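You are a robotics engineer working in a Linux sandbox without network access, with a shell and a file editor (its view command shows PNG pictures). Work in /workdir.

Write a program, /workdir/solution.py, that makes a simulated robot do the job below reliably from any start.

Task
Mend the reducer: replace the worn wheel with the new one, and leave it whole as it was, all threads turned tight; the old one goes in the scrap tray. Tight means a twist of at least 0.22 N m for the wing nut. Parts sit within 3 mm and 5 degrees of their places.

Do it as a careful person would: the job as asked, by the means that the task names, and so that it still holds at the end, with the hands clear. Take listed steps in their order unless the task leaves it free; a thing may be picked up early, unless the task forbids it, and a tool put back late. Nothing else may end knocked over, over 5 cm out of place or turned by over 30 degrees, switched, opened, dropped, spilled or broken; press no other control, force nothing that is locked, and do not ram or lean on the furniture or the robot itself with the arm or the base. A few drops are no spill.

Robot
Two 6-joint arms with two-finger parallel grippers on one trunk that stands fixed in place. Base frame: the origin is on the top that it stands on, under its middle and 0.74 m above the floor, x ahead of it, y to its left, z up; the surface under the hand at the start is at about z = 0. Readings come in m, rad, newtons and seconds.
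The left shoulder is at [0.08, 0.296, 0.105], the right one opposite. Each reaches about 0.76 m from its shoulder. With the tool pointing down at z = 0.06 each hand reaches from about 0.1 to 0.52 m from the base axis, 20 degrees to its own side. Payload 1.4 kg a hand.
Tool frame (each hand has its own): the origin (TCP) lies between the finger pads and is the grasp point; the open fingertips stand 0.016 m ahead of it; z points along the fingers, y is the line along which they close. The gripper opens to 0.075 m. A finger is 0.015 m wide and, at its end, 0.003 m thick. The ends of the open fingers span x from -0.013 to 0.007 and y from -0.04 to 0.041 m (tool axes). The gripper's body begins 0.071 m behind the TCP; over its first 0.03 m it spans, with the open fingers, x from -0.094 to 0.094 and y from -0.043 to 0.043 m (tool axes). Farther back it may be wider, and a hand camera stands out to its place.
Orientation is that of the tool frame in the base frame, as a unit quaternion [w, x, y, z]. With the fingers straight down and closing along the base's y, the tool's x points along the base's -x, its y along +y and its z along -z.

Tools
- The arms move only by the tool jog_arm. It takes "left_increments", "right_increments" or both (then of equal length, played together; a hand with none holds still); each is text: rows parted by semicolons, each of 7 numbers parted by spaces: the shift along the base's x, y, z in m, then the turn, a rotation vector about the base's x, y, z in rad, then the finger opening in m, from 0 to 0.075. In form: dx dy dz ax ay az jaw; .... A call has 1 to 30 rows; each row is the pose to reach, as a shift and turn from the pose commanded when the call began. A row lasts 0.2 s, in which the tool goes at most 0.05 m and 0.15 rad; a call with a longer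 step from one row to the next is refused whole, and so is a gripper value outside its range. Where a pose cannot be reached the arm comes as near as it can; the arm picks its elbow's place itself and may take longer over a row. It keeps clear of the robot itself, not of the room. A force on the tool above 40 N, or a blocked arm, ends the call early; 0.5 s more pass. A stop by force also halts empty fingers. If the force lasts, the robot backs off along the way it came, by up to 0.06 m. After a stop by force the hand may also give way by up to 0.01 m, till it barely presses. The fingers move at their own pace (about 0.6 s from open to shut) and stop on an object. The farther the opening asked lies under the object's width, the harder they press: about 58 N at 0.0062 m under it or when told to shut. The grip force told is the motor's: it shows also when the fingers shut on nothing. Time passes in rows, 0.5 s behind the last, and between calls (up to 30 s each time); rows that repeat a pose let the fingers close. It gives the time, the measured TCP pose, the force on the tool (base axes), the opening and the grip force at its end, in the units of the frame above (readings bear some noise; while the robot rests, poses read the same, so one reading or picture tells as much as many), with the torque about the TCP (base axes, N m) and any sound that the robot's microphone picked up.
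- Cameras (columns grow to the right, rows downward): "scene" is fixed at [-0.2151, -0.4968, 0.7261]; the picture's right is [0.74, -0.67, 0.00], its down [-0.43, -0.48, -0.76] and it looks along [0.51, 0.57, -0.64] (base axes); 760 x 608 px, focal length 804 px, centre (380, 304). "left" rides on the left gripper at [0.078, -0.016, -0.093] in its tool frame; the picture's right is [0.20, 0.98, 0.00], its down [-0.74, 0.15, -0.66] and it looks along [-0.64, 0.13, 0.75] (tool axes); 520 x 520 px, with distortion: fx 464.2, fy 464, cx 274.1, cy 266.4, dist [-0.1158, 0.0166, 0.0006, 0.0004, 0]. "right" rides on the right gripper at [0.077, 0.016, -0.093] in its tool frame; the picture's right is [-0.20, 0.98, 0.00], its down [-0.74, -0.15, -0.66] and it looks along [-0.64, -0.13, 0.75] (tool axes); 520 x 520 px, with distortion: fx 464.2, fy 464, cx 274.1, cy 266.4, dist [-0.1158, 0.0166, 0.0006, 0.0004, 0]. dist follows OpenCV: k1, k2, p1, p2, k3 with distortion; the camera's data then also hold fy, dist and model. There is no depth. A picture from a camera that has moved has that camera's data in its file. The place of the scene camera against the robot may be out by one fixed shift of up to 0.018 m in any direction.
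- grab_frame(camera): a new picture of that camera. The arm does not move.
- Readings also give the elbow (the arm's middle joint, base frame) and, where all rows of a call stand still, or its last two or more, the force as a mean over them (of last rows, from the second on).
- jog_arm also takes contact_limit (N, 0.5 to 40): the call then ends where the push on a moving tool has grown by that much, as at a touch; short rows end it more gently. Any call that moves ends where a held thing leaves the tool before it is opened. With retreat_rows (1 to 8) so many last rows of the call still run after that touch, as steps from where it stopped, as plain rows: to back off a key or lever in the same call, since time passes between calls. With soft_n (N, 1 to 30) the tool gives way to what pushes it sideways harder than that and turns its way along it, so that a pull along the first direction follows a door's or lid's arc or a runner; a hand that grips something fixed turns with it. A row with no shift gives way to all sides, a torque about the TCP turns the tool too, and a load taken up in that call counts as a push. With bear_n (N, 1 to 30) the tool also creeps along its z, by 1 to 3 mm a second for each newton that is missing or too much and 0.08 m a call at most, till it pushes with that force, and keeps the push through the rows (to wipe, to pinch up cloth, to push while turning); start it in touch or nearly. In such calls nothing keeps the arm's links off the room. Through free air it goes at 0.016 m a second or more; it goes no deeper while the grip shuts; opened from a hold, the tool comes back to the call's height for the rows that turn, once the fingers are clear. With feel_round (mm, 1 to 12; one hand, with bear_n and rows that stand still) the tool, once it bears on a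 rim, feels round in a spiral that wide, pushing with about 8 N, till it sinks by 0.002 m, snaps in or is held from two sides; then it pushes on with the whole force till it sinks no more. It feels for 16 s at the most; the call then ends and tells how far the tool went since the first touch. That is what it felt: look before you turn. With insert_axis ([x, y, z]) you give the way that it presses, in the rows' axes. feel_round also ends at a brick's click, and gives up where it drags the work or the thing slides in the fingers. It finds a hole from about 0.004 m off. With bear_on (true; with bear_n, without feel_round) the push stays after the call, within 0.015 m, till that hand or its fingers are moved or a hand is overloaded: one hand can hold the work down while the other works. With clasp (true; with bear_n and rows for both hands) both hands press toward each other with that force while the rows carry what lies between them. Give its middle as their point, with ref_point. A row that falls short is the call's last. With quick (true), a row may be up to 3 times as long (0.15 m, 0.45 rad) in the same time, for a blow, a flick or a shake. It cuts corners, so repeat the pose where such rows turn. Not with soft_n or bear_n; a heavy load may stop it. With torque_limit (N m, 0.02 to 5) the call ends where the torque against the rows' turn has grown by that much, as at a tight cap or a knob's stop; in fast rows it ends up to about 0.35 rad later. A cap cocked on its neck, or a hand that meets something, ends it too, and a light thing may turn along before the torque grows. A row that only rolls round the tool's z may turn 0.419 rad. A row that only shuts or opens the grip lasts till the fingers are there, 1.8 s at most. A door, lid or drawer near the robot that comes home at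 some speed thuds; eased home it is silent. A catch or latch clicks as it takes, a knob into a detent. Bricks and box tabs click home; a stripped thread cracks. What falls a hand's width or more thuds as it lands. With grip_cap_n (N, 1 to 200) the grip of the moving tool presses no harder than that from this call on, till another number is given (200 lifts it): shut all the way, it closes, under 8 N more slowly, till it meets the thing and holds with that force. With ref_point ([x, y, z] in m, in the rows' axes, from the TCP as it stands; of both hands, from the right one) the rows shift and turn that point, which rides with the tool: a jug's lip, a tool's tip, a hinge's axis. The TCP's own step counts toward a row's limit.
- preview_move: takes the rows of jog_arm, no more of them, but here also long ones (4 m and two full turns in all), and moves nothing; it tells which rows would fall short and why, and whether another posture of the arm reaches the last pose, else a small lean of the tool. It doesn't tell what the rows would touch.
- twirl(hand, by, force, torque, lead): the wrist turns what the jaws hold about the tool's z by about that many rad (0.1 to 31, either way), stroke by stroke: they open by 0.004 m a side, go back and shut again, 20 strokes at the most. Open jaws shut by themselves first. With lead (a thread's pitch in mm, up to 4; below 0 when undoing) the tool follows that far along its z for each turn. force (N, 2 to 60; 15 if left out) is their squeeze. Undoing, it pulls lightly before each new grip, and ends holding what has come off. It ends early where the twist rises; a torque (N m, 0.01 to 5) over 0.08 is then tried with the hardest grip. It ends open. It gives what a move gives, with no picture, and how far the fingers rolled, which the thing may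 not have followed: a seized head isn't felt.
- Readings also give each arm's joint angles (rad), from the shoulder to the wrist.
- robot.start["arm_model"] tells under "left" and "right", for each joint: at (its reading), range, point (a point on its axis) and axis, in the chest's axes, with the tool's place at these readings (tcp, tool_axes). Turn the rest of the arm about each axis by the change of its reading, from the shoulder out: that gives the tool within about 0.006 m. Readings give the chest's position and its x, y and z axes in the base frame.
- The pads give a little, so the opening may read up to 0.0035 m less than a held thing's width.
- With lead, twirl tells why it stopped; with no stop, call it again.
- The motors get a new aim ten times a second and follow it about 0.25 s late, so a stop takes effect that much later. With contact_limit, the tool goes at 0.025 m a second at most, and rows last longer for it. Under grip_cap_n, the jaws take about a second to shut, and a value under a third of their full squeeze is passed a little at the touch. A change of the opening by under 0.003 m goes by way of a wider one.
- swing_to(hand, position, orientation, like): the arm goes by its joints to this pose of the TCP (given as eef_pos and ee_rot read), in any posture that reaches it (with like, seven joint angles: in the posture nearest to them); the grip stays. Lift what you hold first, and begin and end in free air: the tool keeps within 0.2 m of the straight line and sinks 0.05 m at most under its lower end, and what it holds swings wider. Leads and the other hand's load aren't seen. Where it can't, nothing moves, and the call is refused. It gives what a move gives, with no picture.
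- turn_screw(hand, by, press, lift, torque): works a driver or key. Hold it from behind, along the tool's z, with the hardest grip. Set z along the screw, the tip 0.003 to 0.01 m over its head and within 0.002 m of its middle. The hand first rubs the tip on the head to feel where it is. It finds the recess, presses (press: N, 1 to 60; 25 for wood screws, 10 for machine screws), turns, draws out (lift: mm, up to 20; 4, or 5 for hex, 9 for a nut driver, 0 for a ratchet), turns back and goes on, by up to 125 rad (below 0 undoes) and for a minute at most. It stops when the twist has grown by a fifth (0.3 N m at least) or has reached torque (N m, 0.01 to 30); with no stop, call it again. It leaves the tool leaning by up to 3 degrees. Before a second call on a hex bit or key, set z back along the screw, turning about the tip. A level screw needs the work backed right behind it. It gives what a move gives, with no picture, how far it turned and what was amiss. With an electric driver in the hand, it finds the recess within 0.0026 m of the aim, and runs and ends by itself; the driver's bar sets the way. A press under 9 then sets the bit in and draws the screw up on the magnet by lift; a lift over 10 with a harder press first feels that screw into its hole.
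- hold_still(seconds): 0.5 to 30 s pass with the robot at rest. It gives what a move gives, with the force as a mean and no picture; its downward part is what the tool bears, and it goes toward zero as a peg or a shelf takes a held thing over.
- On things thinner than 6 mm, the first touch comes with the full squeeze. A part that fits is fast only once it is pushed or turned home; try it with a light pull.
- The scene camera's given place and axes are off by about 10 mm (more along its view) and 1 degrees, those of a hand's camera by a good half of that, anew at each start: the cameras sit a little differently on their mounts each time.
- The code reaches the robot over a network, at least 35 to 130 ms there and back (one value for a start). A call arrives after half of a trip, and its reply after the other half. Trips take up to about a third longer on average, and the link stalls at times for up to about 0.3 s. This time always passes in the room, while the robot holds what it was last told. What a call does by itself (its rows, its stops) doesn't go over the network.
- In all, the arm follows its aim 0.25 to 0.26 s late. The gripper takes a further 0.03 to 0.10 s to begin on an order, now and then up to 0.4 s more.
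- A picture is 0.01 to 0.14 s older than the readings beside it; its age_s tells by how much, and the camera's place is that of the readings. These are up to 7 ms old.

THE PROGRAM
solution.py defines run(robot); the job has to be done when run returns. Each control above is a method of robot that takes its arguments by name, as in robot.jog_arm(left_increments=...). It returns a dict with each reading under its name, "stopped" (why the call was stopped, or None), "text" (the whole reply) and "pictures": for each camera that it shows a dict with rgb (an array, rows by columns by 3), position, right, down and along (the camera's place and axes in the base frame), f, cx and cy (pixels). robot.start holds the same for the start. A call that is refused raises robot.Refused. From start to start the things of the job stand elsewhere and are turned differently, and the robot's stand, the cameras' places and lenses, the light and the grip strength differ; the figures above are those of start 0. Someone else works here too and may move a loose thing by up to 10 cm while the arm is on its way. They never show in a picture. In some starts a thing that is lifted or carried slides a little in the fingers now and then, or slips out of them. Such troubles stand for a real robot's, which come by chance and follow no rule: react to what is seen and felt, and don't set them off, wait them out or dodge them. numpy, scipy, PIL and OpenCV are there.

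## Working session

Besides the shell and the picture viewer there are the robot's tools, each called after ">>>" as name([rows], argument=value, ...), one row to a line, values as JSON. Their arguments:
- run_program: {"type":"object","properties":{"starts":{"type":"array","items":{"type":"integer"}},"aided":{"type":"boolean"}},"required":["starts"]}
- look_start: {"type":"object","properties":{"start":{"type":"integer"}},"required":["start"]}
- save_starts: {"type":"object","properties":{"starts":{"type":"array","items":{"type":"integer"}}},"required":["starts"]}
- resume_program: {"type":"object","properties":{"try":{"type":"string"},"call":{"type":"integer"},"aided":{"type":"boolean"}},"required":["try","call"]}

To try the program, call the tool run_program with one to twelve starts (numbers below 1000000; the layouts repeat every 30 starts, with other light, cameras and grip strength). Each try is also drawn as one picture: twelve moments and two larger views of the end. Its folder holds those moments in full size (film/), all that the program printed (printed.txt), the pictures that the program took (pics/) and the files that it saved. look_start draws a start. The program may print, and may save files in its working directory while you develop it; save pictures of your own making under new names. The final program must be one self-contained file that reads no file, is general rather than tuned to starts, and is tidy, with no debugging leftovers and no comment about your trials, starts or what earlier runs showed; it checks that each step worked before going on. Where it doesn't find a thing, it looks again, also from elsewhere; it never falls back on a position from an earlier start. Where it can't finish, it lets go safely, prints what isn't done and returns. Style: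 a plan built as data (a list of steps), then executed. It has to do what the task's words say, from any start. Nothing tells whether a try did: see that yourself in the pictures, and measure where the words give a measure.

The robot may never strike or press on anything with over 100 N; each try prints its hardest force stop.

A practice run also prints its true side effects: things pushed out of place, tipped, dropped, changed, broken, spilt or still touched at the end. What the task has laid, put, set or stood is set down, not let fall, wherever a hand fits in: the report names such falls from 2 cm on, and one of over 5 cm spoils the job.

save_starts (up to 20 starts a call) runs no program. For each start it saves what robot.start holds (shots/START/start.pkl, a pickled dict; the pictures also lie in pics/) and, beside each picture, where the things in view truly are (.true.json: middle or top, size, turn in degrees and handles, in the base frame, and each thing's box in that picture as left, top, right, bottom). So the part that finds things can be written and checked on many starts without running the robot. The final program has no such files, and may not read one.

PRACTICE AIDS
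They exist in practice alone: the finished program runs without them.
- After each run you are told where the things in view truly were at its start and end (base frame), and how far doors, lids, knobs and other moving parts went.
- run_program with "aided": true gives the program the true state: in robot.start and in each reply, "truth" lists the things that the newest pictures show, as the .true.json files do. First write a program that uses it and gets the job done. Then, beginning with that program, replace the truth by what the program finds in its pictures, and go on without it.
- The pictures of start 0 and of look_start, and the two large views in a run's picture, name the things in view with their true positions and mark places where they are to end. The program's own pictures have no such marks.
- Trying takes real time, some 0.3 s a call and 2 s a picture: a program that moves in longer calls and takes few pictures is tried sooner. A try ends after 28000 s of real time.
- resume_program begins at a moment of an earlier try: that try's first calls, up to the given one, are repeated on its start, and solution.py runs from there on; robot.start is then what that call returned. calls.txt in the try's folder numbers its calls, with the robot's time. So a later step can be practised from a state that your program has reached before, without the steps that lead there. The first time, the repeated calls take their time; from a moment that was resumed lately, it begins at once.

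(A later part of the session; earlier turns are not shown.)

```bash
cd /workdir && cat src/c_shapes.py src/d_chain.py src/e_arm.py src/f_things.py
```

```text
# ---------------------------------------------------------------- the hand and the parts

TIP = 14.5              # the fingertips, ahead of the TCP


def finger_shape(jaw):
    """Both fingers in the tool's axes."""
    shape = Shape()
    for side in (-1, 1):
        def placed(points):
            return (np.array(points, float) + [0, jaw / 2, 0]) * [1, side, 1]
        shape.line(placed([(5.72, 2.95, 13.4), (5.78, 7.59, -12.7), (5.97, 20.9, -45)]), 1.7)
        shape.line(placed([(5.72, 0.6, 14.4), (5.72, 2.2, 14.4)]), 0.4)
        shape.line(placed([(4.7, 0.08, 14.6), (-5.5, 0.08, 14.6)]), 1, seen_from=[0, -side, 0])
        shape.line(placed([(-5.5, 0.08, 14.6), (-18.6, 0.11, 0), (-54.85, 2.6, -40)]), 3, seen_from=[0, -side, 0])
        knee = box((-30, 5.8), (0, 7.6), [-12.7])
        shape.body(placed(box((-5.5, 5.7), (0, 3), [TIP])), placed(knee))
        shape.body(placed(knee), placed(box((-70, 6), (2, 27), [-58])))
    return shape


def hand_points(jaw):
    """Points on the underside of the fingers, the gripper and its camera, in the tool's axes."""
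    fingers = [box(np.linspace(1.2 * (z - TIP) - 8, 6, 8), np.linspace(-1, 1, 7) * (jaw / 2 + thickness), [z])
               for z, thickness in [(TIP, 3), (0, 5.5), (-13, 8), (-25, 13), (-37, 18), (-49, 23)]]
    body = box(np.linspace(-96, 6, 9), np.linspace(-1, 1, 9) * max(43, jaw / 2 + 27), [-60])
    return np.vstack(fingers + [body, box(np.linspace(20, 125, 8), (-30, -15, 0, 15, 30), [-71])])


STUDS = [(-40, 40), (40, -40)]
DOWELS = [(-40, -40), (40, 40)]


def housing_shape():
    """The open reducer; its origin is on the table under the shaft."""
    shape = Shape().line(rounded_square(51.13, 10.2, 52), 3, True).circle(33.88, 52, count=64)
    shape.circle(6, 90.2, seen_from=1).circle(7.5, 88.6, seen_from=-1)
    shape.line([(-52.3, -22.2, 10.15), (-52.3, 22.2, 10.15), (-52.3, 22.2, 42.8), (-52.3, -22.2, 42.8)],
               3, True, [-1, 0, -0.2])
    for k in range(4):
        corner = [(x, y, z) for x, y in [(0, 49), (49, 0), (51, 45), (45, 51)] for z in (0, 51)]
        for wall in (corner, box((34.5, 51.5), (-43, 43), (0, 51))):
            shape.body(wall @ rz(k * np.pi / 2).T)
    for at in STUDS:
        shape.post(3, 52, 71, at)
    return shape.post(7.5, 20, 88.7).body(box((17, 66), (-76, -50), (0, 48)))


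def cover_shape(holes=True):
    shape = Shape().line(rounded_square(51.95, 11, 10), 3, True).circle(12.87, 26, count=32).circle(9.45, 26)
    shape.circle(19, 25.15, seen_from=1).circle(18.87, 10, seen_from=1)
    for at in (STUDS + DOWELS) * holes:
        shape.circle(3.3, 9.65, at, 16)
    return shape.post(19, 10, 25).body(rounded_square(51.9, 10.2, 3), rounded_square(51.9, 10.2, 9))


def closed_shape():
    """The reducer with its cover on."""
    shape = housing_shape().add(cover_shape(holes=False), upright(0, 0, 48))
    for at in DOWELS:
        shape.circle(2, 57.25, at, 12)
    return shape


def wheel_shape(root, crest):
    """A wheel with its keyway along x; root and crest are half the width of a tooth."""
    shape = Shape().circle(15, 30.93, count=48, seen_from=1).circle(14.15, 32, count=48, seen_from=-1)
    shape.line(ring(7.98, 31.87, count=36)[2:-1], 9, seen_from=1).line(ring(7.69, 31.17, count=36)[2:-1], 9, seen_from=-1)
    shape.line([(8.4, -2.28, 32), (10, -2.28, 32), (10, 2.28, 32), (8.4, 2.28, 32)], 0.45)
    for k in range(30):
        R = rz((12 * k - 0.4) * DEG).T
        for side in (-1, 1):
            shape.line(np.array([(28, side * root, 16.6), (30.6, side * crest, 16.6)]) @ R, 1.3, seen_from=UP)
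    return shape.post(14.5, 16, 31).post(27, 0, 16)


def fallen_wheel_shape(root, crest):
    """A wheel with the edges of its side and its underside too."""
    shape = wheel_shape(root, crest).circle(15, 0, count=48).circle(7.8, 0, count=32).circle(15, 16.6, count=48)
    for k in range(30):
        R = rz((12 * k - 0.4) * DEG).T
        for side in (-1, 1):
            shape.line(np.array([(28, side * root, 0), (30.6, side * crest, 0)]) @ R, 1.3, seen_from=-UP)
            shape.line(box([30.6], [side * crest], (1, 16)) @ R, 5, seen_from=R[0])
    return shape


def spacer_shape():
    shape = Shape().circle(11, 11.55, count=40, seen_from=1).circle(10.68, 12, count=40, seen_from=-1)
    shape.circle(7.88, 11.5, count=32, seen_from=1).circle(7.7, 11.22, count=32, seen_from=-1)
    return shape.circle(11, 0.5, seen_from=1).post(10.8, 0, 11)


def nut_shape():
    """A wing nut with its wings along x."""
    shape = Shape().circle(7, 11.1, count=32, seen_from=1).circle(6.12, 12.3, count=32, seen_from=-1)
    shape.circle(3.5, 11.86, count=20).circle(6.9, 0.2, seen_from=1)
    wing = [(6, 4), (12.5, 7), (17.8, 15), (16.3, 20.8), (12.2, 21.3), (5.3, 12)]
    for end in (-1, 1):
        top = np.array([(11.95, -1.78, 21.56), (16.86, -1.78, 21.09), (16.86, 1.78, 21.09), (11.95, 1.78, 21.56)])
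        shape.line(top * [end, 1, 1], 1, True)
        for side in (-1.6, 1.6):
            shape.line([(5.25 * end, side, 13.5), (11.95 * end, side, 21.56)], 1.5)
        shape.body([(x * end, y, z) for x, z in wing for y in (-1.4, 1.4)])
    return shape.post(6.8, 0, 10.3)


def tray_shape():
    shape = Shape()
    for k, (half, length) in enumerate([(62, 68), (77, 53)] * 2):
        R = rz(k * np.pi / 2).T
        shape.line(box([half], (-length, length), [35]) @ R, 4)
        shape.line(box([half + 6.8], (-length, length), [34.5]) @ R, 2, seen_from=0.1 * UP - R[0])
        shape.body(box((half + 0.5, half + 6), (-length - 9, length + 9), (0, 34)) @ R)
    return shape.body(box((-62, 62), (-77, 77), (0, 4)))


# ---------------------------------------------------------------- the arms

JOINTS = [0, 1, 3, 4, 5, 6]


class Chain:
    """The kinematics of one arm, as the robot tells them."""

    def __init__(self, start, side):
        model = start["arm_model"][side]
        chest = np.array(start["chest position"])
        self.at = np.array(model["at"])[JOINTS]
        self.range = np.array(model["range"])[JOINTS]
        self.points = 1000 * (np.array(model["point"])[JOINTS] + chest)
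        self.axes = unit(np.array(model["axis"])[JOINTS])
        axes = Rotation.from_matrix(np.transpose(model["tool_axes"])).as_matrix()
        self.tool = pose(1000 * (model["tcp"] + chest), axes)

    def forward(self, q):
        """The tool's pose, and a point and the direction of each joint's axis."""
        T, points, axes = np.eye(4), [], []
        for point, axis, angle in zip(self.points, self.axes, q - self.at):
            points.append(apply(T, point))
            axes.append(T[:3, :3] @ axis)
            R = rot(axis * angle)
            T = T @ pose(point - R @ point, R)
        return T @ self.tool, np.array(points), np.array(axes)

    def solve(self, T, q):
        """Joint angles near q that bring the tool to T, or None."""
        q = np.array(q, float)
        scale = np.r_[np.full(3, 0.003), np.ones(3)]
        for _ in range(25):
            tool, points, axes = self.forward(q)
            error = gap(T, tool) * scale
            if np.abs(error).max() < 1e-5:
                return q
            J = (np.c_[np.cross(axes, tool[:3, 3] - points), axes] * scale).T
            step = np.linalg.solve(J.T @ J + 1e-5 * np.eye(6), J.T @ error)
            q += step / max(1, np.abs(step).max() / 0.5)
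        return None


METRES = np.array([1e-3, 1e-3, 1e-3, 1, 1, 1, 1e-3])
STIFFNESS = 1e3 * np.array([120, 120, 120, 15, 15, 10])         # N mm per radian
FRICTION = 1e-3 * np.array([5.5, 10, 10, 6.5, 7, 6.5])          # how far each joint trails its aim
PLAY = DEG * np.array([0.15, 0.04, 0.02, 0.04, 0.03, 0.04])     # how far each link trails its motor
PLAY_SPREAD = DEG * np.array([0.12, 0.07, 0.07, 0.1, 0.1, 0.1])
ERROR_SPREAD = np.r_[DEG * np.array([1, 0.7, 1, 3, 3, 4]), 16, 16, 5, DEG * np.array([0.6, 1.2, 4]), PLAY_SPREAD]
SLIDE = [6, 7, 11]      # the errors that look the same as a shift and a turn of the reducer


def hand_pose(x, y, z, yaw):
    """The tool pointing down, its camera looking along `yaw`."""
    return pose([x, y, z], rz(yaw) @ DOWN)


class Arm:
    """One arm.  It learns from pictures where its tool truly is (`at`).  `errors` holds the
    offsets of its joints, a shift and turn of the whole arm about `pivot`, and the joints' play."""

    def __init__(self, robot, side):
        self.robot, self.side = robot, side
        self.chain = Chain(robot.start, side)
        self.foot = self.chain.points[0, :2]
        self.pivot, self.calibrated = upright(*self.foot), False
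        self.errors, self.doubt = np.zeros(18), np.diag(ERROR_SPREAD ** 2)
        self.q = self.chain.at
        self.note(robot.start)
        self.mount = inv(self.read) @ Shot(robot.start["pictures"][side]).camera
        self.aim, self.jaw = self.read, min(self.width, 75)
        self.droop, self.learning, self.load = np.zeros(6), 0.6, np.zeros(3)
        self.free = self.aim_known = True

    def note(self, reply):
        """Take in the readings of a reply."""
        def reading(name):
            return np.array(reply[f"{self.side}_{name}"], float)
        self.read = pose(1000 * reading("eef_pos"), Rotation.from_quat(np.roll(reading("ee_rot"), -1)).as_matrix())
        self.width, self.twist = 1000 * float(reading("grip_width")), reading("moment")[2]
        told = reading("joint angles")[JOINTS]
        q = self.chain.solve(self.read, told)
        q = told if q is None else q
        moved, self.q = q - self.q, q
        kept = np.r_[np.ones(12), 0.95 * np.exp(-np.abs(moved) / 0.015)]
        self.errors = kept * self.errors - np.r_[np.zeros(12), (1 - kept[12:]) * PLAY * np.tanh(moved / 0.004)]
        drift = np.r_[np.full(6, (0.03 * DEG) ** 2 * norm(moved[:5])), np.zeros(6)]
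        self.doubt = self.doubt * np.outer(kept, kept) + np.diag(np.r_[drift, (1 - kept[12:] ** 2) * PLAY_SPREAD ** 2])

    def frame(self, errors):
        return nudged(self.pivot, errors[6:12]) @ inv(self.pivot)

    def tool(self, errors):
        return self.frame(errors) @ self.chain.forward(self.q + errors[:6] + errors[12:])[0]

    @property
    def at(self):
        return self.tool(self.errors)

    def distance(self, T):
        return norm(T[:2, 3] - self.foot)

    def bearing(self, T):
        return angle_of(T[:2, 3] - self.foot)

    def joints_for(self, T):
        """The readings at which the tool is truly at T, or None if it is out of reach."""
        first, last, bearing = self.chain.axes[0, 2], self.chain.axes[5, 2], self.bearing(T)
        guess = [first * bearing, 0.2, 1.7, 1.2, 1.57, last * wrap(yaw_of(T) - bearing)]
        q = self.chain.solve(inv(self.frame(self.errors)) @ T, guess)
        if q is None:
            return None
        q = q - self.errors[:6] - self.errors[12:]
        return q if np.all((q > self.chain.range[:, 0] + 0.03) & (q < self.chain.range[:, 1] - 0.03)) else None

    def leaning(self, T):
        """Pose T, leaning outward as far as it takes to bring it within reach."""
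        axis = np.r_[heading(self.bearing(T) - np.pi / 2), 0]
        leans = (nudged(T, np.r_[0, 0, 0, lean * axis]) for lean in np.arange(0, 0.6, 0.03))
        return next((L for L in leans if self.joints_for(L) is not None), T)

    def rows(self, aims):
        """The argument of jog_arm for a list of commanded poses, each with its opening."""
        rows, turn = [], np.zeros(3)
        for aim, jaw in aims:
            step = gap(aim, self.aim)
            turn = min(step[3:], step[3:] - 2 * np.pi * unit(step[3:]), key=lambda way: norm(way - turn))
            rows.append(" ".join(f"{value:.6f}" for value in np.r_[step[:3], turn, jaw] * METRES))
        return {f"{self.side}_increments": "; ".join(rows)}

    def barred(self, path, jaw):
        """The indices of those joint waypoints at which the arm would meet the robot."""
        text = self.robot.preview_move(**self.rows([(self.chain.forward(q)[0], jaw) for q in path]))["text"]
        short = re.search(r"fall short: rows? ([\d, ]+)", text)
        return [int(row) - 1 for row in re.findall(r"\d+", short.group(1))] if short else []

    def send(self, aims, **options):
        """Play commanded poses; tells whether the robot took all of them."""
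        reply = self.robot.jog_arm(**self.rows(aims), **options)
        self.note(reply)
        self.aim, self.jaw = aims[-1]
        whole = not reply["stopped"] and "out of reach" not in reply["text"]
        if not whole:
            self.aim, self.aim_known = self.chain.forward(self.q + self.sag(self.q))[0], False
        if reply["stopped"]:
            raise Trouble(f"the {self.side} arm was stopped: {reply['stopped']}")
        return whole

    def sag(self, q):
        """How far each joint hangs behind its aim under the arm's weight and the force that it exerts."""
        tool, points, axes = self.chain.forward(q)
        return self.droop + np.cross(axes, tool[:3, 3] - points) @ self.load / STIFFNESS

    def drive(self, path, pace=35.0, free=True, quick=False):
        """Follow joint waypoints at `pace` mm a row, aiming past each by what friction holds back.
        A plain number is a new opening; at the path's start it also eases the arm's pressure.
        free: the hand touches nothing."""
        start = self.chain.solve(self.aim, self.q)
        aim, jaw, before, q, aims = self.q if start is None else start, self.jaw, self.q, self.q, []
        wind = np.clip(aim - q - self.sag(q), -FRICTION, FRICTION)
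        excess = (aim - q - self.sag(q) - wind) * (free and self.free)
        for goal in path:
            if np.isscalar(goal):
                if not aims:
                    aim, wind = q + self.sag(q), np.zeros(6)
                aims += [(self.chain.forward(aim)[0], opening) for opening in (jaw, goal)]
                jaw = goal
                continue
            wind += (FRICTION * np.sign(goal - q) - wind) * (1 - np.exp(-np.abs(goal - q) / 0.004))
            excess *= np.exp(-np.abs(goal - q) / 0.03)
            end = np.clip(goal + self.sag(goal) + wind + excess, *(self.chain.range + [0.013, -0.013]).T)
            way = [self.chain.forward(between)[0] for between in np.linspace(aim, end, 5)]
            steps = np.array([gap(b, a) for a, b in zip(way, way[1:])])
            count = 4 * max(norm(steps[:, :3]).max() / pace, norm(steps[:, 3:]).max() / (0.42 if quick else 0.14))
            aims += [(self.chain.forward(between)[0], jaw) for between in np.linspace(aim, end, int(count) + 2)[1:]]
            aim, before, q = end, q, goal
        self.free = False
        whole = all([self.send(aims[k:k + 30], quick=quick) for k in range(0, len(aims), 30)])
        if whole and free:
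            self.learn(aim, self.q - before)
        return whole

    def learn(self, aim, moved):
        """After a move through free air, correct the droop; or the aim, if the robot had changed it."""
        surprise = (1 - np.exp(-(moved / 0.01) ** 2)) * (aim - self.q - FRICTION * np.sign(moved) - self.sag(self.q))
        if self.aim_known:
            self.droop = self.droop + self.learning * surprise
            self.learning = max(0.2, self.learning * (0.65 + 0.35 * np.exp(-(moved[1:3] / 0.01) ** 2).mean()))
        else:
            self.aim, self.learning = self.chain.forward(aim - surprise)[0], 0.6
        self.free = self.aim_known = True

    def go(self, *poses, within=None, **options):
        """Take the tool through these true poses; tells whether the robot took all of them.
        With `within`, correct it till it is that near the last."""
        path, droop = [T if np.isscalar(T) else self.joints_for(T) for T in poses], self.droop
        if any(q is None for q in path):
            raise Trouble(f"the {self.side} arm cannot reach a pose")
        whole = self.drive(path, **options)
        if within:
            for attempt in range(8):
                if not within * (1 + 0.1 * attempt) < self.miss(poses[-1]) < (within + 4 if attempt > 1 else np.inf):
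                    break
                self.go(poses[-1])
            if self.miss(poses[-1]) > within + 2:
                self.droop, self.learning = droop, 0.7
                raise Trouble(f"the {self.side} hand does not get to its place")
        return whole

    def miss(self, T):
        error = gap(T, self.at)
        return max(norm(error[:2]), 0.6 * abs(error[2]), 50 * norm(error[3:]))

    def snap(self):
        """A picture from the hand's camera, with the fingers marked."""
        shot = Shot(self.robot.grab_frame(camera=self.side)["pictures"][self.side])
        shot.camera = self.at @ self.mount
        for body in finger_shape(self.width).bodies:
            shot.cover(apply(inv(self.mount), body), 3)
        shot.clear[465:] = 0
        return shot

    def find_mount(self):
        """Measure where the camera sits on the hand, from the fingers at three openings."""
        views, told = [], self.mount
        for jaw in (30, 55, 75):
            self.go(jaw)
            shot, shape = self.snap(), finger_shape(self.width)
            shot.clear[:465] = 1
            views.append((shot, shape))
        guesses = [raised(inv(told), depth) for depth in np.arange(-16, 17, 2.0)]
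        fits = []
        for _, k, shift in slide(shot, [traced(shot, shape, T)[1:] for T in guesses], 64)[:3]:
            seen = nudged(guesses[k], np.r_[shift * guesses[k][2, 3] / shot.K[0, 0], 0, 0, 0, 0])
            fits.append(Fit(lambda x: [(*view, inv(nudged(told, x)), ()) for view in views],
                            [5, 5, 5] + [0.3 * DEG] * 3, (12, 8, 5, 3, 2, 2), gap(inv(seen), told)))
        best = max(fits, key=lambda fit: fit.score)
        if best.score > 0.6:
            self.mount = nudged(told, best.x)
        return best.score > 0.6

    def sight(self, shot, shape, T, others, slip=0.3, search=0):
        """Correct the arm's errors by a picture of a shape that stands at T, give or take `slip`.
        search: how many pixels off it may show.  Tells whether it was seen."""
        def seen(errors):
            return inv(self.tool(errors) @ self.mount) @ T

        def sights(x):
            return [(shot, shape, expected @ nudged(np.eye(4), root @ x) @ inv(centre), others)]
        centre, doubt = pose([0, 0, 55]), self.doubt.copy()
        doubt[SLIDE, SLIDE] += np.square([slip, slip, slip / 80])
        expected = seen(self.errors) @ centre
        J = np.transpose([gap(inv(expected) @ seen(self.errors + 1e-5 * e) @ centre, np.eye(4)) / 1e-5
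                          for e in np.eye(18)])
        floor = np.diag(np.r_[0.08, 0.08, 0.15, np.full(3, 0.08 * DEG)] ** 2)
        root = np.linalg.cholesky(4 * J @ doubt @ J.T + 9 * floor)
        if search:
            guesses = [raised(seen(self.errors), depth) @ upright(0, 0, 0, turn * DEG)
                       for turn in range(-15, 16, 3) for depth in (-14, 0, 14)]
            starts = [gap(inv(expected) @ swung(shot, guesses[k], centre[:3, 3], shift) @ centre, np.eye(4))
                      for _, k, shift in slide(shot, [traced(shot, shape, G, others)[1:] for G in guesses], search)[:3]]
            fit = max((Fit(sights, np.ones(6), (12, 8, 6, 4, 3, 2, 2), np.linalg.solve(root, start))
                       for start in starts), key=lambda fit: fit.score)
        else:
            fit = Fit(sights, np.ones(6))
        if fit.score < 0.6 or fit.count < (60 if search else 12):
            return False
        noise = root @ np.linalg.inv(fit.information / 2 + 1e-3 * np.eye(6)) @ root.T + floor
        gain = doubt @ J.T @ np.linalg.inv(J @ doubt @ J.T + noise)
        measured, prior = expected @ nudged(np.eye(4), root @ fit.x), self.errors
        for _ in range(4):
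            left = gap(inv(seen(self.errors) @ centre) @ measured, np.eye(4))
            self.errors = prior + gain @ (left + J @ (self.errors - prior))
        doubt = (np.eye(18) - gain @ J) @ doubt
        self.doubt, shot.camera = (doubt + doubt.T) / 2, self.at @ self.mount
        return True

    def shed_slide(self):
        """Drop the errors that a move of the reducer explains; gives that move."""
        before = self.frame(self.errors)
        self.errors[SLIDE] = 0
        return self.frame(self.errors) @ inv(before)


# ---------------------------------------------------------------- what is on the table

YAWS = np.arange(36) * 10 * DEG
PITCH = 1.0             # of the studs' thread


class Thing:
    """Something that stands on the table or rides on a `carrier`: the reducer, the tray or a hand.
    It looks the same after a turn by `period`; radius and height are those of its bulk."""

    def __init__(self, name, shape, radius, height, period, colour):
        self.name, self.shape, self.radius, self.height = name, shape, radius, height
        self.period, self.colour = period, colour
        self.carrier = self.local = None

    @property
    def at(self):
        """Its pose, or None while it has not been found."""
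        base = self.carrier.at if self.carrier else np.eye(4)
        return None if base is None or self.local is None else base @ self.local

    def put(self, T, carrier=None):
        self.carrier, self.local = carrier, inv(carrier.at) @ T if carrier else T

    def turns(self):
        """Turns to try when looking for it."""
        count = int(self.period * self.radius / 6 + 0.5)
        return np.arange(-count, count + 1) * self.period / (2 * count + 1)


class Part(Thing):
    """A part that slides on the shaft or a stud.

    width, opening: of the fingers when they hold it and when they let it go
    hold, grips:    the TCP's height over its foot, and the hand's possible yaws against its own
    seat:           its place in the reducer
    peg, rest:      the heights of its foot where it meets the shaft or stud, and where it stops sliding
    failed:         the hand's yaws in the grips that have failed since the last good one
    """

    def __init__(self, *look, width, opening, hold, grips, weight, seat, peg, rest):
        super().__init__(*look)
        self.width, self.opening, self.hold, self.grips, self.weight = width, opening, hold, grips, weight
        self.seat, self.peg, self.rest, self.failed = seat, peg, rest, []

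    def grip_pose(self, T, yaw):
        return hand_pose(*T[:3, 3] + self.hold * UP, yaw)


def wing_nut(name, stud):
    return Part(name, nut_shape(), 18, 22, np.pi, "steel", width=12.7, opening=44, hold=16.3, grips=YAWS[::18],
                weight=0.2, seat=upright(*stud, 58), peg=71, rest=64)


def side_cover():
    return Part("cover", cover_shape(), 64, 12, np.pi / 2, "blue", width=37.2, opening=56, hold=26.5,
                grips=YAWS[::9] + np.pi / 4, weight=2.5, seat=upright(0, 0, 48), peg=90, rest=48)


def spacer():
    return Part("spacer", spacer_shape(), 11, 12, 0, "steel", width=20.9, opening=38, hold=18.3, grips=YAWS,
                weight=0.2, seat=upright(0, 0, 50), peg=90, rest=50)


def wheel(name, root, crest):
    return Part(name, wheel_shape(root, crest), 31, 17, 12 * DEG, "gold", width=29.3, opening=37, hold=33.5,
                grips=YAWS, weight=4, seat=upright(0, 0, 18), peg=90, rest=18)


def trunk():
    thing = Thing("trunk", Shape().post(52, 0, 48).post(42, 48, 95), 52, 95, 0, None)
    thing.put(np.eye(4))
    return thing


class Table:
    """A map of the table: the cells that have been `viewed`, and those in which its `bare` top showed."""

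    CELL = 4

    def __init__(self):
        self.places = np.mgrid[-80:640:self.CELL, -720:720:self.CELL, 0:1][..., 0].transpose(1, 2, 0).astype(float)
        self.viewed, self.bare = np.zeros((2, *self.places.shape[:2]), bool)
        self.slope = np.zeros(self.bare.shape, np.float32)

    def showing(self, shot, mask):
        """The cells that fall on a mask in a picture."""
        pixels = shot.pixels(self.places)
        return shot.shows(pixels) & (sample(mask, pixels) > 0)

    def note(self, shot, things):
        """Enter a picture.  Whatever hides a wide part of the table right up to its back, and is
        none of the things, is taken to lean back steeply, as the leaflet on its stand does."""
        self.viewed |= self.showing(shot, shot.clear)
        self.bare |= self.showing(shot, cv2.erode(shot.mask("green"), disc(2)))
        self.slope[:] = 0
        hidden = (~self.bare & (self.heights(things, 16) == 0)) * cv2.dilate(np.uint8(self.viewed), disc(3))
        _, patches = cv2.connectedComponents(cv2.morphologyEx(hidden, cv2.MORPH_OPEN, disc(12)))
        at_back = (np.cumsum(self.bare[::-1], 0)[::-1] < 4) & (patches > 0)
        hidden = cv2.dilate(np.uint8(np.isin(patches, patches[at_back])), np.ones((1, 17)))
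        self.slope = 2 * self.CELL * np.cumsum(hidden, 0, np.float32)

    def cells(self, points):
        index = np.round((points[..., :2] - self.places[0, 0, :2]) / self.CELL).astype(np.int32)
        return tuple(np.clip(index, 0, np.subtract(self.bare.shape, 1)).T)

    def heights(self, things, margin):
        """How high the slope and the things reach in each cell, each made wider by `margin`."""
        heights = self.slope.copy()
        bodies = [apply(thing.at, body) for thing in things for body in thing.shape.bodies]
        for body in sorted(bodies, key=lambda body: body[:, 2].max()):
            hull = cv2.convexHull(np.column_stack(self.cells(body)[::-1]).astype(np.int32))
            cv2.fillConvexPoly(heights, hull, body[:, 2].max())
        return cv2.dilate(heights, disc(round(margin / self.CELL)))

    def room(self, clear):
        """How far each cell is from the nearest one that is not clear."""
        return self.CELL * cv2.distanceTransform(np.uint8(clear), cv2.DIST_L2, 5)

    def free_places(self, radius, things, arms, near, count=5):
        """Places for a part that all these arms reach; those with most room, and near a point, first."""
        room = self.room(self.bare & (self.heights(things, 0) == 0))
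        merit = np.minimum(room, max(radius + 35, 70)) - 0.1 * norm(self.places[..., :2] - near)
        usable = (room > radius + 10) & (self.places[..., 0] > 90)
        for arm in arms:
            distance = norm(self.places[..., :2] - arm.foot)
            usable &= (distance > 180) & (distance < 395)
            merit -= 0.15 * np.maximum(distance - 300, 0)
        for _ in range(count):
            if usable.any():
                place = self.places[usable][np.argmax(merit[usable])]
                usable &= norm(self.places - place) > 30
                yield upright(*place)
```

```bash
cd /workdir && cat src/g_bench.py
```

```text
# ---------------------------------------------------------------- looking and moving about

SEEN = 0.5              # the least score of a fit that is believed
REACH = 405             # how far from its foot an arm works with ease


class Bench:
    """Knows the arms and the things, finds the things and moves the hands between them.
    `main` is the arm that works on the reducer, `arm` the one in use."""

    def __init__(self, robot):
        self.robot, self.table = robot, Table()
        self.arms = [Arm(robot, side) for side in ("left", "right")]
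        self.main = self.arm = None
        self.open_shape, self.closed_shape = housing_shape(), closed_shape()
        self.reducer = Thing("reducer", self.closed_shape, 64, 58, np.pi / 2, "blue")
        self.tray = Thing("scrap tray", tray_shape(), 88, 35, np.pi, "red")
        self.nuts = [wing_nut("first wing nut", STUDS[0]), wing_nut("second wing nut", STUDS[1])]
        self.cover, self.spacer = side_cover(), spacer()
        self.worn, self.new = wheel("worn wheel", 1.16, 0.39), wheel("new wheel", 1.89, 0.95)
        self.parts = [*self.nuts, self.cover, self.spacer, self.worn, self.new]
        self.things = [trunk(), self.reducer, self.tray, *self.parts]
        for part in self.parts[:-1]:
            part.carrier, part.local = self.reducer, part.seat
        self.bulk = Thing("reducer with its nuts", closed_shape(), 64, 80, np.pi / 2, "blue")
        self.bulk.carrier, self.bulk.local = self.reducer, np.eye(4)
        for nut in self.nuts:
            self.bulk.shape.post(nut.radius, 0, 80, nut.seat[:2, 3])
        self.scene_error = np.zeros(3)

    @property
    def held(self):
        return next((part for part in self.parts if part.carrier in self.arms), None)

    def besides(self, *things):
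        """All other things whose places are known."""
        return [thing for thing in self.things if thing not in things and thing.at is not None]

    def put(self, thing, T, carrier=None):
        thing.put(T, carrier)
        self.reducer.shape = self.closed_shape if self.seated(self.cover) else self.open_shape

    def seated(self, part):
        return part.carrier is self.reducer and part.local[2, 3] < part.rest + 1.5

    # moving

    def travel(self, goal, jaw=None, within=None):
        """Go up, round the arm's foot over everything in the way, and down to the goal."""
        arm, part = self.arm, self.held
        points = hand_points(max(jaw or 0, arm.width))
        if part:
            points = np.vstack([points, apply(part.local, np.vstack([ring(r, -8) for r in np.linspace(0, part.radius + 5, 5)]))])
        ends = np.array([(arm.distance(T), arm.bearing(T), wrap(yaw_of(T) - arm.bearing(T)), T[2, 3])
                         for T in (arm.at, goal)])
        out, around, roll, _ = np.abs(ends[1] - ends[0])
        count = int(max(np.hypot(out, around * ends[:, 0].max()) / 30, roll / 0.27)) + 2
        way = [hand_pose(*arm.foot + r * heading(a), z, a + w) for r, a, w, z in np.linspace(*ends, count)]
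        heights = np.maximum(self.table.heights(self.besides(part), 16), 35 if arm.calibrated else 115)
        needs = [max(T[2, 3], min(T[2, 3] + 10 - self.clearance(apply(T, points), heights), 165)) for T in way]
        tops = np.minimum(np.maximum.accumulate(needs), np.maximum.accumulate(needs[::-1])[::-1])
        way = [arm.leaning(raised(T, top - T[2, 3])) for T, top in zip(way, tops)]
        arm.go(way[0], way[0] if jaw in (None, arm.jaw) else jaw, *way[1:], arm.leaning(goal),
               within=within, quick=not part)

    def clearance(self, points, heights):
        """How far these points are above whatever stands under them."""
        under = heights[self.table.cells(points)]
        return np.min(points[:, 2] - under, where=under > 0, initial=np.inf)

    def withdraw(self, outward=0.25):
        """Bring the hand close to its own foot, high up, turned away from the middle by `outward`."""
        bearing = outward * np.sign(self.arm.foot[1])
        self.travel(hand_pose(*self.arm.foot + 175 * heading(bearing), 145, bearing), None if self.held else 75)

    def use(self, arm):
        if self.arm not in (None, arm):
            self.withdraw()
        self.arm = arm
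        if self.main and not arm.calibrated:
            self.calibrate()

    def arm_for(self, T, favourite):
        """The arm for working at T: the favourite if it reaches, else the nearer one."""
        if favourite and favourite.distance(T) < REACH:
            return favourite
        return min(self.arms, key=lambda arm: arm.distance(T))

    # looking

    def view(self, middle, turn, above):
        """A picture of a place, from so far round it and with the TCP so far above it."""
        arm = self.arm
        yaw = arm.bearing(middle) + turn
        away = middle[:2, 3] - (0.65 * above - 16) * heading(yaw) - arm.foot
        place = arm.foot + unit(away) * np.clip(norm(away), 150, 345 if arm.calibrated else 320)
        if norm(away) > 345:
            yaw = angle_of(middle[:2, 3] - place + 60 * heading(yaw))
        height = max(middle[2, 3] + above, 0 if arm.calibrated else 140)
        self.travel(hand_pose(*place, height, yaw), None if self.held else 75)
        return arm.snap()

    def in_front(self, shot, *things):
        """What may hide these things in a picture."""
        return [(other.shape, inv(shot.camera) @ other.at) for other in self.besides(*things)
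                if other.carrier in self.arms or norm(other.at[:2, 3] - things[0].at[:2, 3]) < 170]

    def sight(self, shot, **options):
        """Bring the arm and the reducer into agreement by a picture; tells whether it was seen."""
        arm, reducer = self.arm, self.reducer
        others = self.in_front(shot, reducer, self.seated(self.cover) and self.cover) if arm.calibrated else ()
        seen = arm.sight(shot, reducer.shape, reducer.at, others, **options)
        if seen and arm is self.main:
            moved = arm.shed_slide() @ reducer.at
            reducer.put(upright(*moved[:2, 3], 0, yaw_of(moved)))
            shot.camera = arm.at @ arm.mount
        return seen

    def align(self, shot):
        if not (self.sight(shot) or self.held is self.cover or self.sight(shot, slip=6, search=50)):
            raise Trouble("the reducer is not where it was")

    def calibrate(self):
        """Learn the errors of the arm in use from pictures of its fingers and of the reducer."""
        arm, seen = self.arm, 0
        for outward in (0.25, 0.8, -0.3):
            self.withdraw(outward)
            if arm.find_mount():
                break
        else:
            raise Trouble(f"the {arm.side} camera does not show its fingers")
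        arm.pivot = self.reducer.at
        for turn, above in [(0, 85), (1.5, 65), (0.7, 55), (-0.8, 60), (-1.5, 70)]:
            shot = self.view(raised(self.reducer.at, 58), turn if arm is self.main else turn / 3, above)
            if self.sight(shot, search=30 if seen else 100):
                seen, arm.calibrated = seen + 1, True
                if arm is self.main:
                    self.orient(shot)
        if seen < 3:
            arm.errors, arm.doubt, arm.calibrated = np.zeros(18), np.diag(ERROR_SPREAD ** 2), False
            raise Trouble(f"the {arm.side} camera does not show the reducer")

    def orient(self, shot):
        """Of the four ways in which the square reducer may stand, take the one that explains most."""
        whole = closed_shape()
        for nut in self.nuts:
            whole.add(nut.shape, nut.seat)
        ways = [turned(self.reducer.at, k * np.pi / 2) for k in range(4)]
        fits = [refined(shot, whole, T, (), [0.5] * 6, reaches=(3, 2)) for T in ways]
        merits = [(fit.score - 0.4) * fit.count - (10 if k else 0) for k, fit in enumerate(fits)]
        self.reducer.put(ways[np.argmax(merits)])

    def match(self, shot, thing, guesses, spread, reach):
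        """The best fit of a thing in a picture, from guessed poses that may be `reach` pixels off."""
        others = self.in_front(shot, thing, thing is self.cover and self.seated(thing) and self.reducer)
        if not self.arm.calibrated:
            guesses = [raised(T, z) for T in guesses for z in range(-24, 25, 12)]
            others, spread = (), (10, 10, 12, 5, 5, 6)
        return max((refined(shot, thing.shape, T, others, spread, reaches=(8, 6, 4, 3, 2, 2)[thing.radius < 40:])
                    for T in likely_poses(shot, thing.shape, guesses, others, reach)), key=lambda fit: fit.score)

    def places_for(self, thing, tried=()):
        """The places on the table at which a thing is worth looking for."""
        places = self.table.places[::2, ::2].reshape(-1, 3)
        places = places[(places[:, 0] > 10) & (np.min([norm(places[:, :2] - arm.foot) for arm in self.arms], 0) < 480)]
        for other in self.besides(thing, self.tray, self.held):
            if other.carrier is not thing:
                places = places[norm(places[:, :2] - other.at[:2, 3]) > other.radius]
        for place in tried:
            places = places[norm(places - place) > 100]
        return places

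    def recognise(self, shot, thing):
        """Find a thing that stands on the table or in the tray, anywhere in a picture."""
        place, score = spot(shot, thing, self.places_for(thing))
        anchors = [thing.at, upright(*place, yaw_of(thing.at))] if score > 0.2 else [thing.at]
        fit = self.match(shot, thing, [turned(T, turn) for T in anchors for turn in thing.turns()],
                         (4, 4, 2.5, 0.4, 0.4, 5), 70)
        if fit.score < SEEN:
            thing.put(anchors[-1])
            return False
        if thing is self.reducer:
            thing.put(upright(*apply(fit.at, 55 * UP)[:2], 0, yaw_of(fit.at)))
        else:
            thing.put(turned(level(fit.at), keyway_turn(shot, fit.at) if thing is self.new else 0), thing.carrier)
        return True

    def follow(self, shot, thing):
        """Measure anew a thing that stands about where it is thought to; tells whether it does."""
        fit = self.match(shot, thing, [thing.at], (3, 3, 1.5, 0.3, 0.3, 3), 20)
        if fit.score > SEEN:
            thing.put(level(fit.at), thing.carrier)
        return fit.score > SEEN

    def on_peg(self, shot, part):
        """Measure how high a part sits on its shaft or stud, and how it is turned; tells whether it does."""
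        base = self.reducer.at @ upright(*part.seat[:2, 3], 0, yaw_of(inv(self.reducer.at) @ part.at))
        guesses = [turned(raised(base, z), turn)
                   for z in np.arange(part.seat[2, 3], min(part.rest + 22, part.peg), 2) for turn in part.turns()]
        fit = self.match(shot, part, guesses, (0.3, 0.3, 2, 0.3, 0.3, 5), 0)
        if fit.score > SEEN:
            self.put(part, upright(*base[:2, 3], fit.at[2, 3], yaw_of(fit.at)), self.reducer)
        return fit.score > SEEN

    def see(self, thing):
        """Look at the place of a thing, from other sides too if need be; tells whether it is there."""
        for turn in (0, 0.6, -0.6, 0.2):
            before = thing.at
            shot = self.view(raised(thing.at, thing.height), turn, max(60, 1.3 * thing.radius))
            if self.arm.calibrated and not self.held:
                self.table.note(shot, self.besides())
            if self.recognise(shot, thing) and norm(thing.at[:2, 3] - before[:2, 3]) < 40:
                return True
        return False

    def vacant(self, T, radius):
        """Look whether the table is still empty round T."""
        shot = self.view(T, 0, 100)
        for thing in self.besides():
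            for body in thing.shape.bodies:
                shot.cover(apply(inv(shot.camera) @ thing.at, body), 14)
        taken = self.table.showing(shot, shot.mask("steel")) & (norm(self.table.places - T[:3, 3]) < radius + 4)
        if taken.sum() > 5:
            self.table.bare &= cv2.dilate(np.uint8(taken), disc(10)) == 0
        return taken.sum() <= 5

    def sweep(self):
        """Pictures of the table all round the arm in use."""
        for outward in (1.1, 0.6, 0.1, -0.4, -0.9, -1.35):
            self.withdraw(outward)
            yield self.arm.snap()

    def clues(self, thing):
        """Places at which to look for a thing: its last, what the scene camera shows, what the hands' do."""
        tried = []
        if thing.local is not None:
            yield thing.at[:3, 3]
        scene = Shot(self.robot.grab_frame(camera="scene")["pictures"]["scene"])
        scene.camera = pose(self.scene_error) @ scene.camera
        for _ in range(2):
            place, score = spot(scene, thing, self.places_for(thing, tried))
            if score > 0.12:
                tried.append(place)
                yield place
        for arm in sorted(self.arms, key=lambda arm: arm is not self.arm):
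            self.use(arm)
            place, score = max((spot(shot, thing, self.places_for(thing)) for shot in self.sweep()), key=lambda s: s[1])
            if score > 0.15:
                yield place

    def find(self, thing, favourite=None):
        """Find a thing on the table, with the favourite arm if it reaches; tells whether it was found."""
        last, carrier = thing.at, thing.carrier
        for place in self.clues(thing):
            self.put(thing, upright(*place[:2], 0, 0 if last is None else yaw_of(last)))
            self.use(self.arm_for(thing.at, favourite or self.main))
            if self.see(thing):
                return True
        self.put(thing, last, carrier)
        return False

    def inspect(self, part):
        """Look for a part on its shaft or stud; tells whether it is there."""
        self.use(self.main)
        for turn in (0, 0.7, -0.7):
            shot = self.view(raised(self.reducer.at @ part.seat, part.height), turn,
                             part.peg + 28 - part.seat[2, 3] - part.height)
            if not (self.sight(shot) or self.sight(shot, slip=6, search=50)):
                self.find(self.reducer)
            elif self.on_peg(shot, part):
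                return True
        return False

    def locate(self, thing, favourite=None):
        """Find a thing wherever it is, looking first where it was last."""
        mounted = thing.carrier is self.reducer
        if not (mounted and self.inspect(thing) or self.find(thing, favourite)
                or thing in self.parts and thing.local is not None and self.inspect(thing)):
            raise Trouble(f"the {thing.name} is not to be seen")

    def find_reducer(self):
        self.main = None
        self.locate(self.reducer)
        self.main = self.arm_for(self.reducer.at, None)
        self.use(self.main)
        place, score = spot(Shot(self.robot.start["pictures"]["scene"]), self.reducer, self.places_for(self.reducer))
        if score > 0.4 and norm(self.reducer.at[:3, 3] - place) < 80:
            self.scene_error = self.reducer.at[:3, 3] - place

    def map_table(self):
        self.use(self.main)
        for shot in self.sweep():
            self.sight(shot, search=20)
            self.table.note(shot, self.besides())
```

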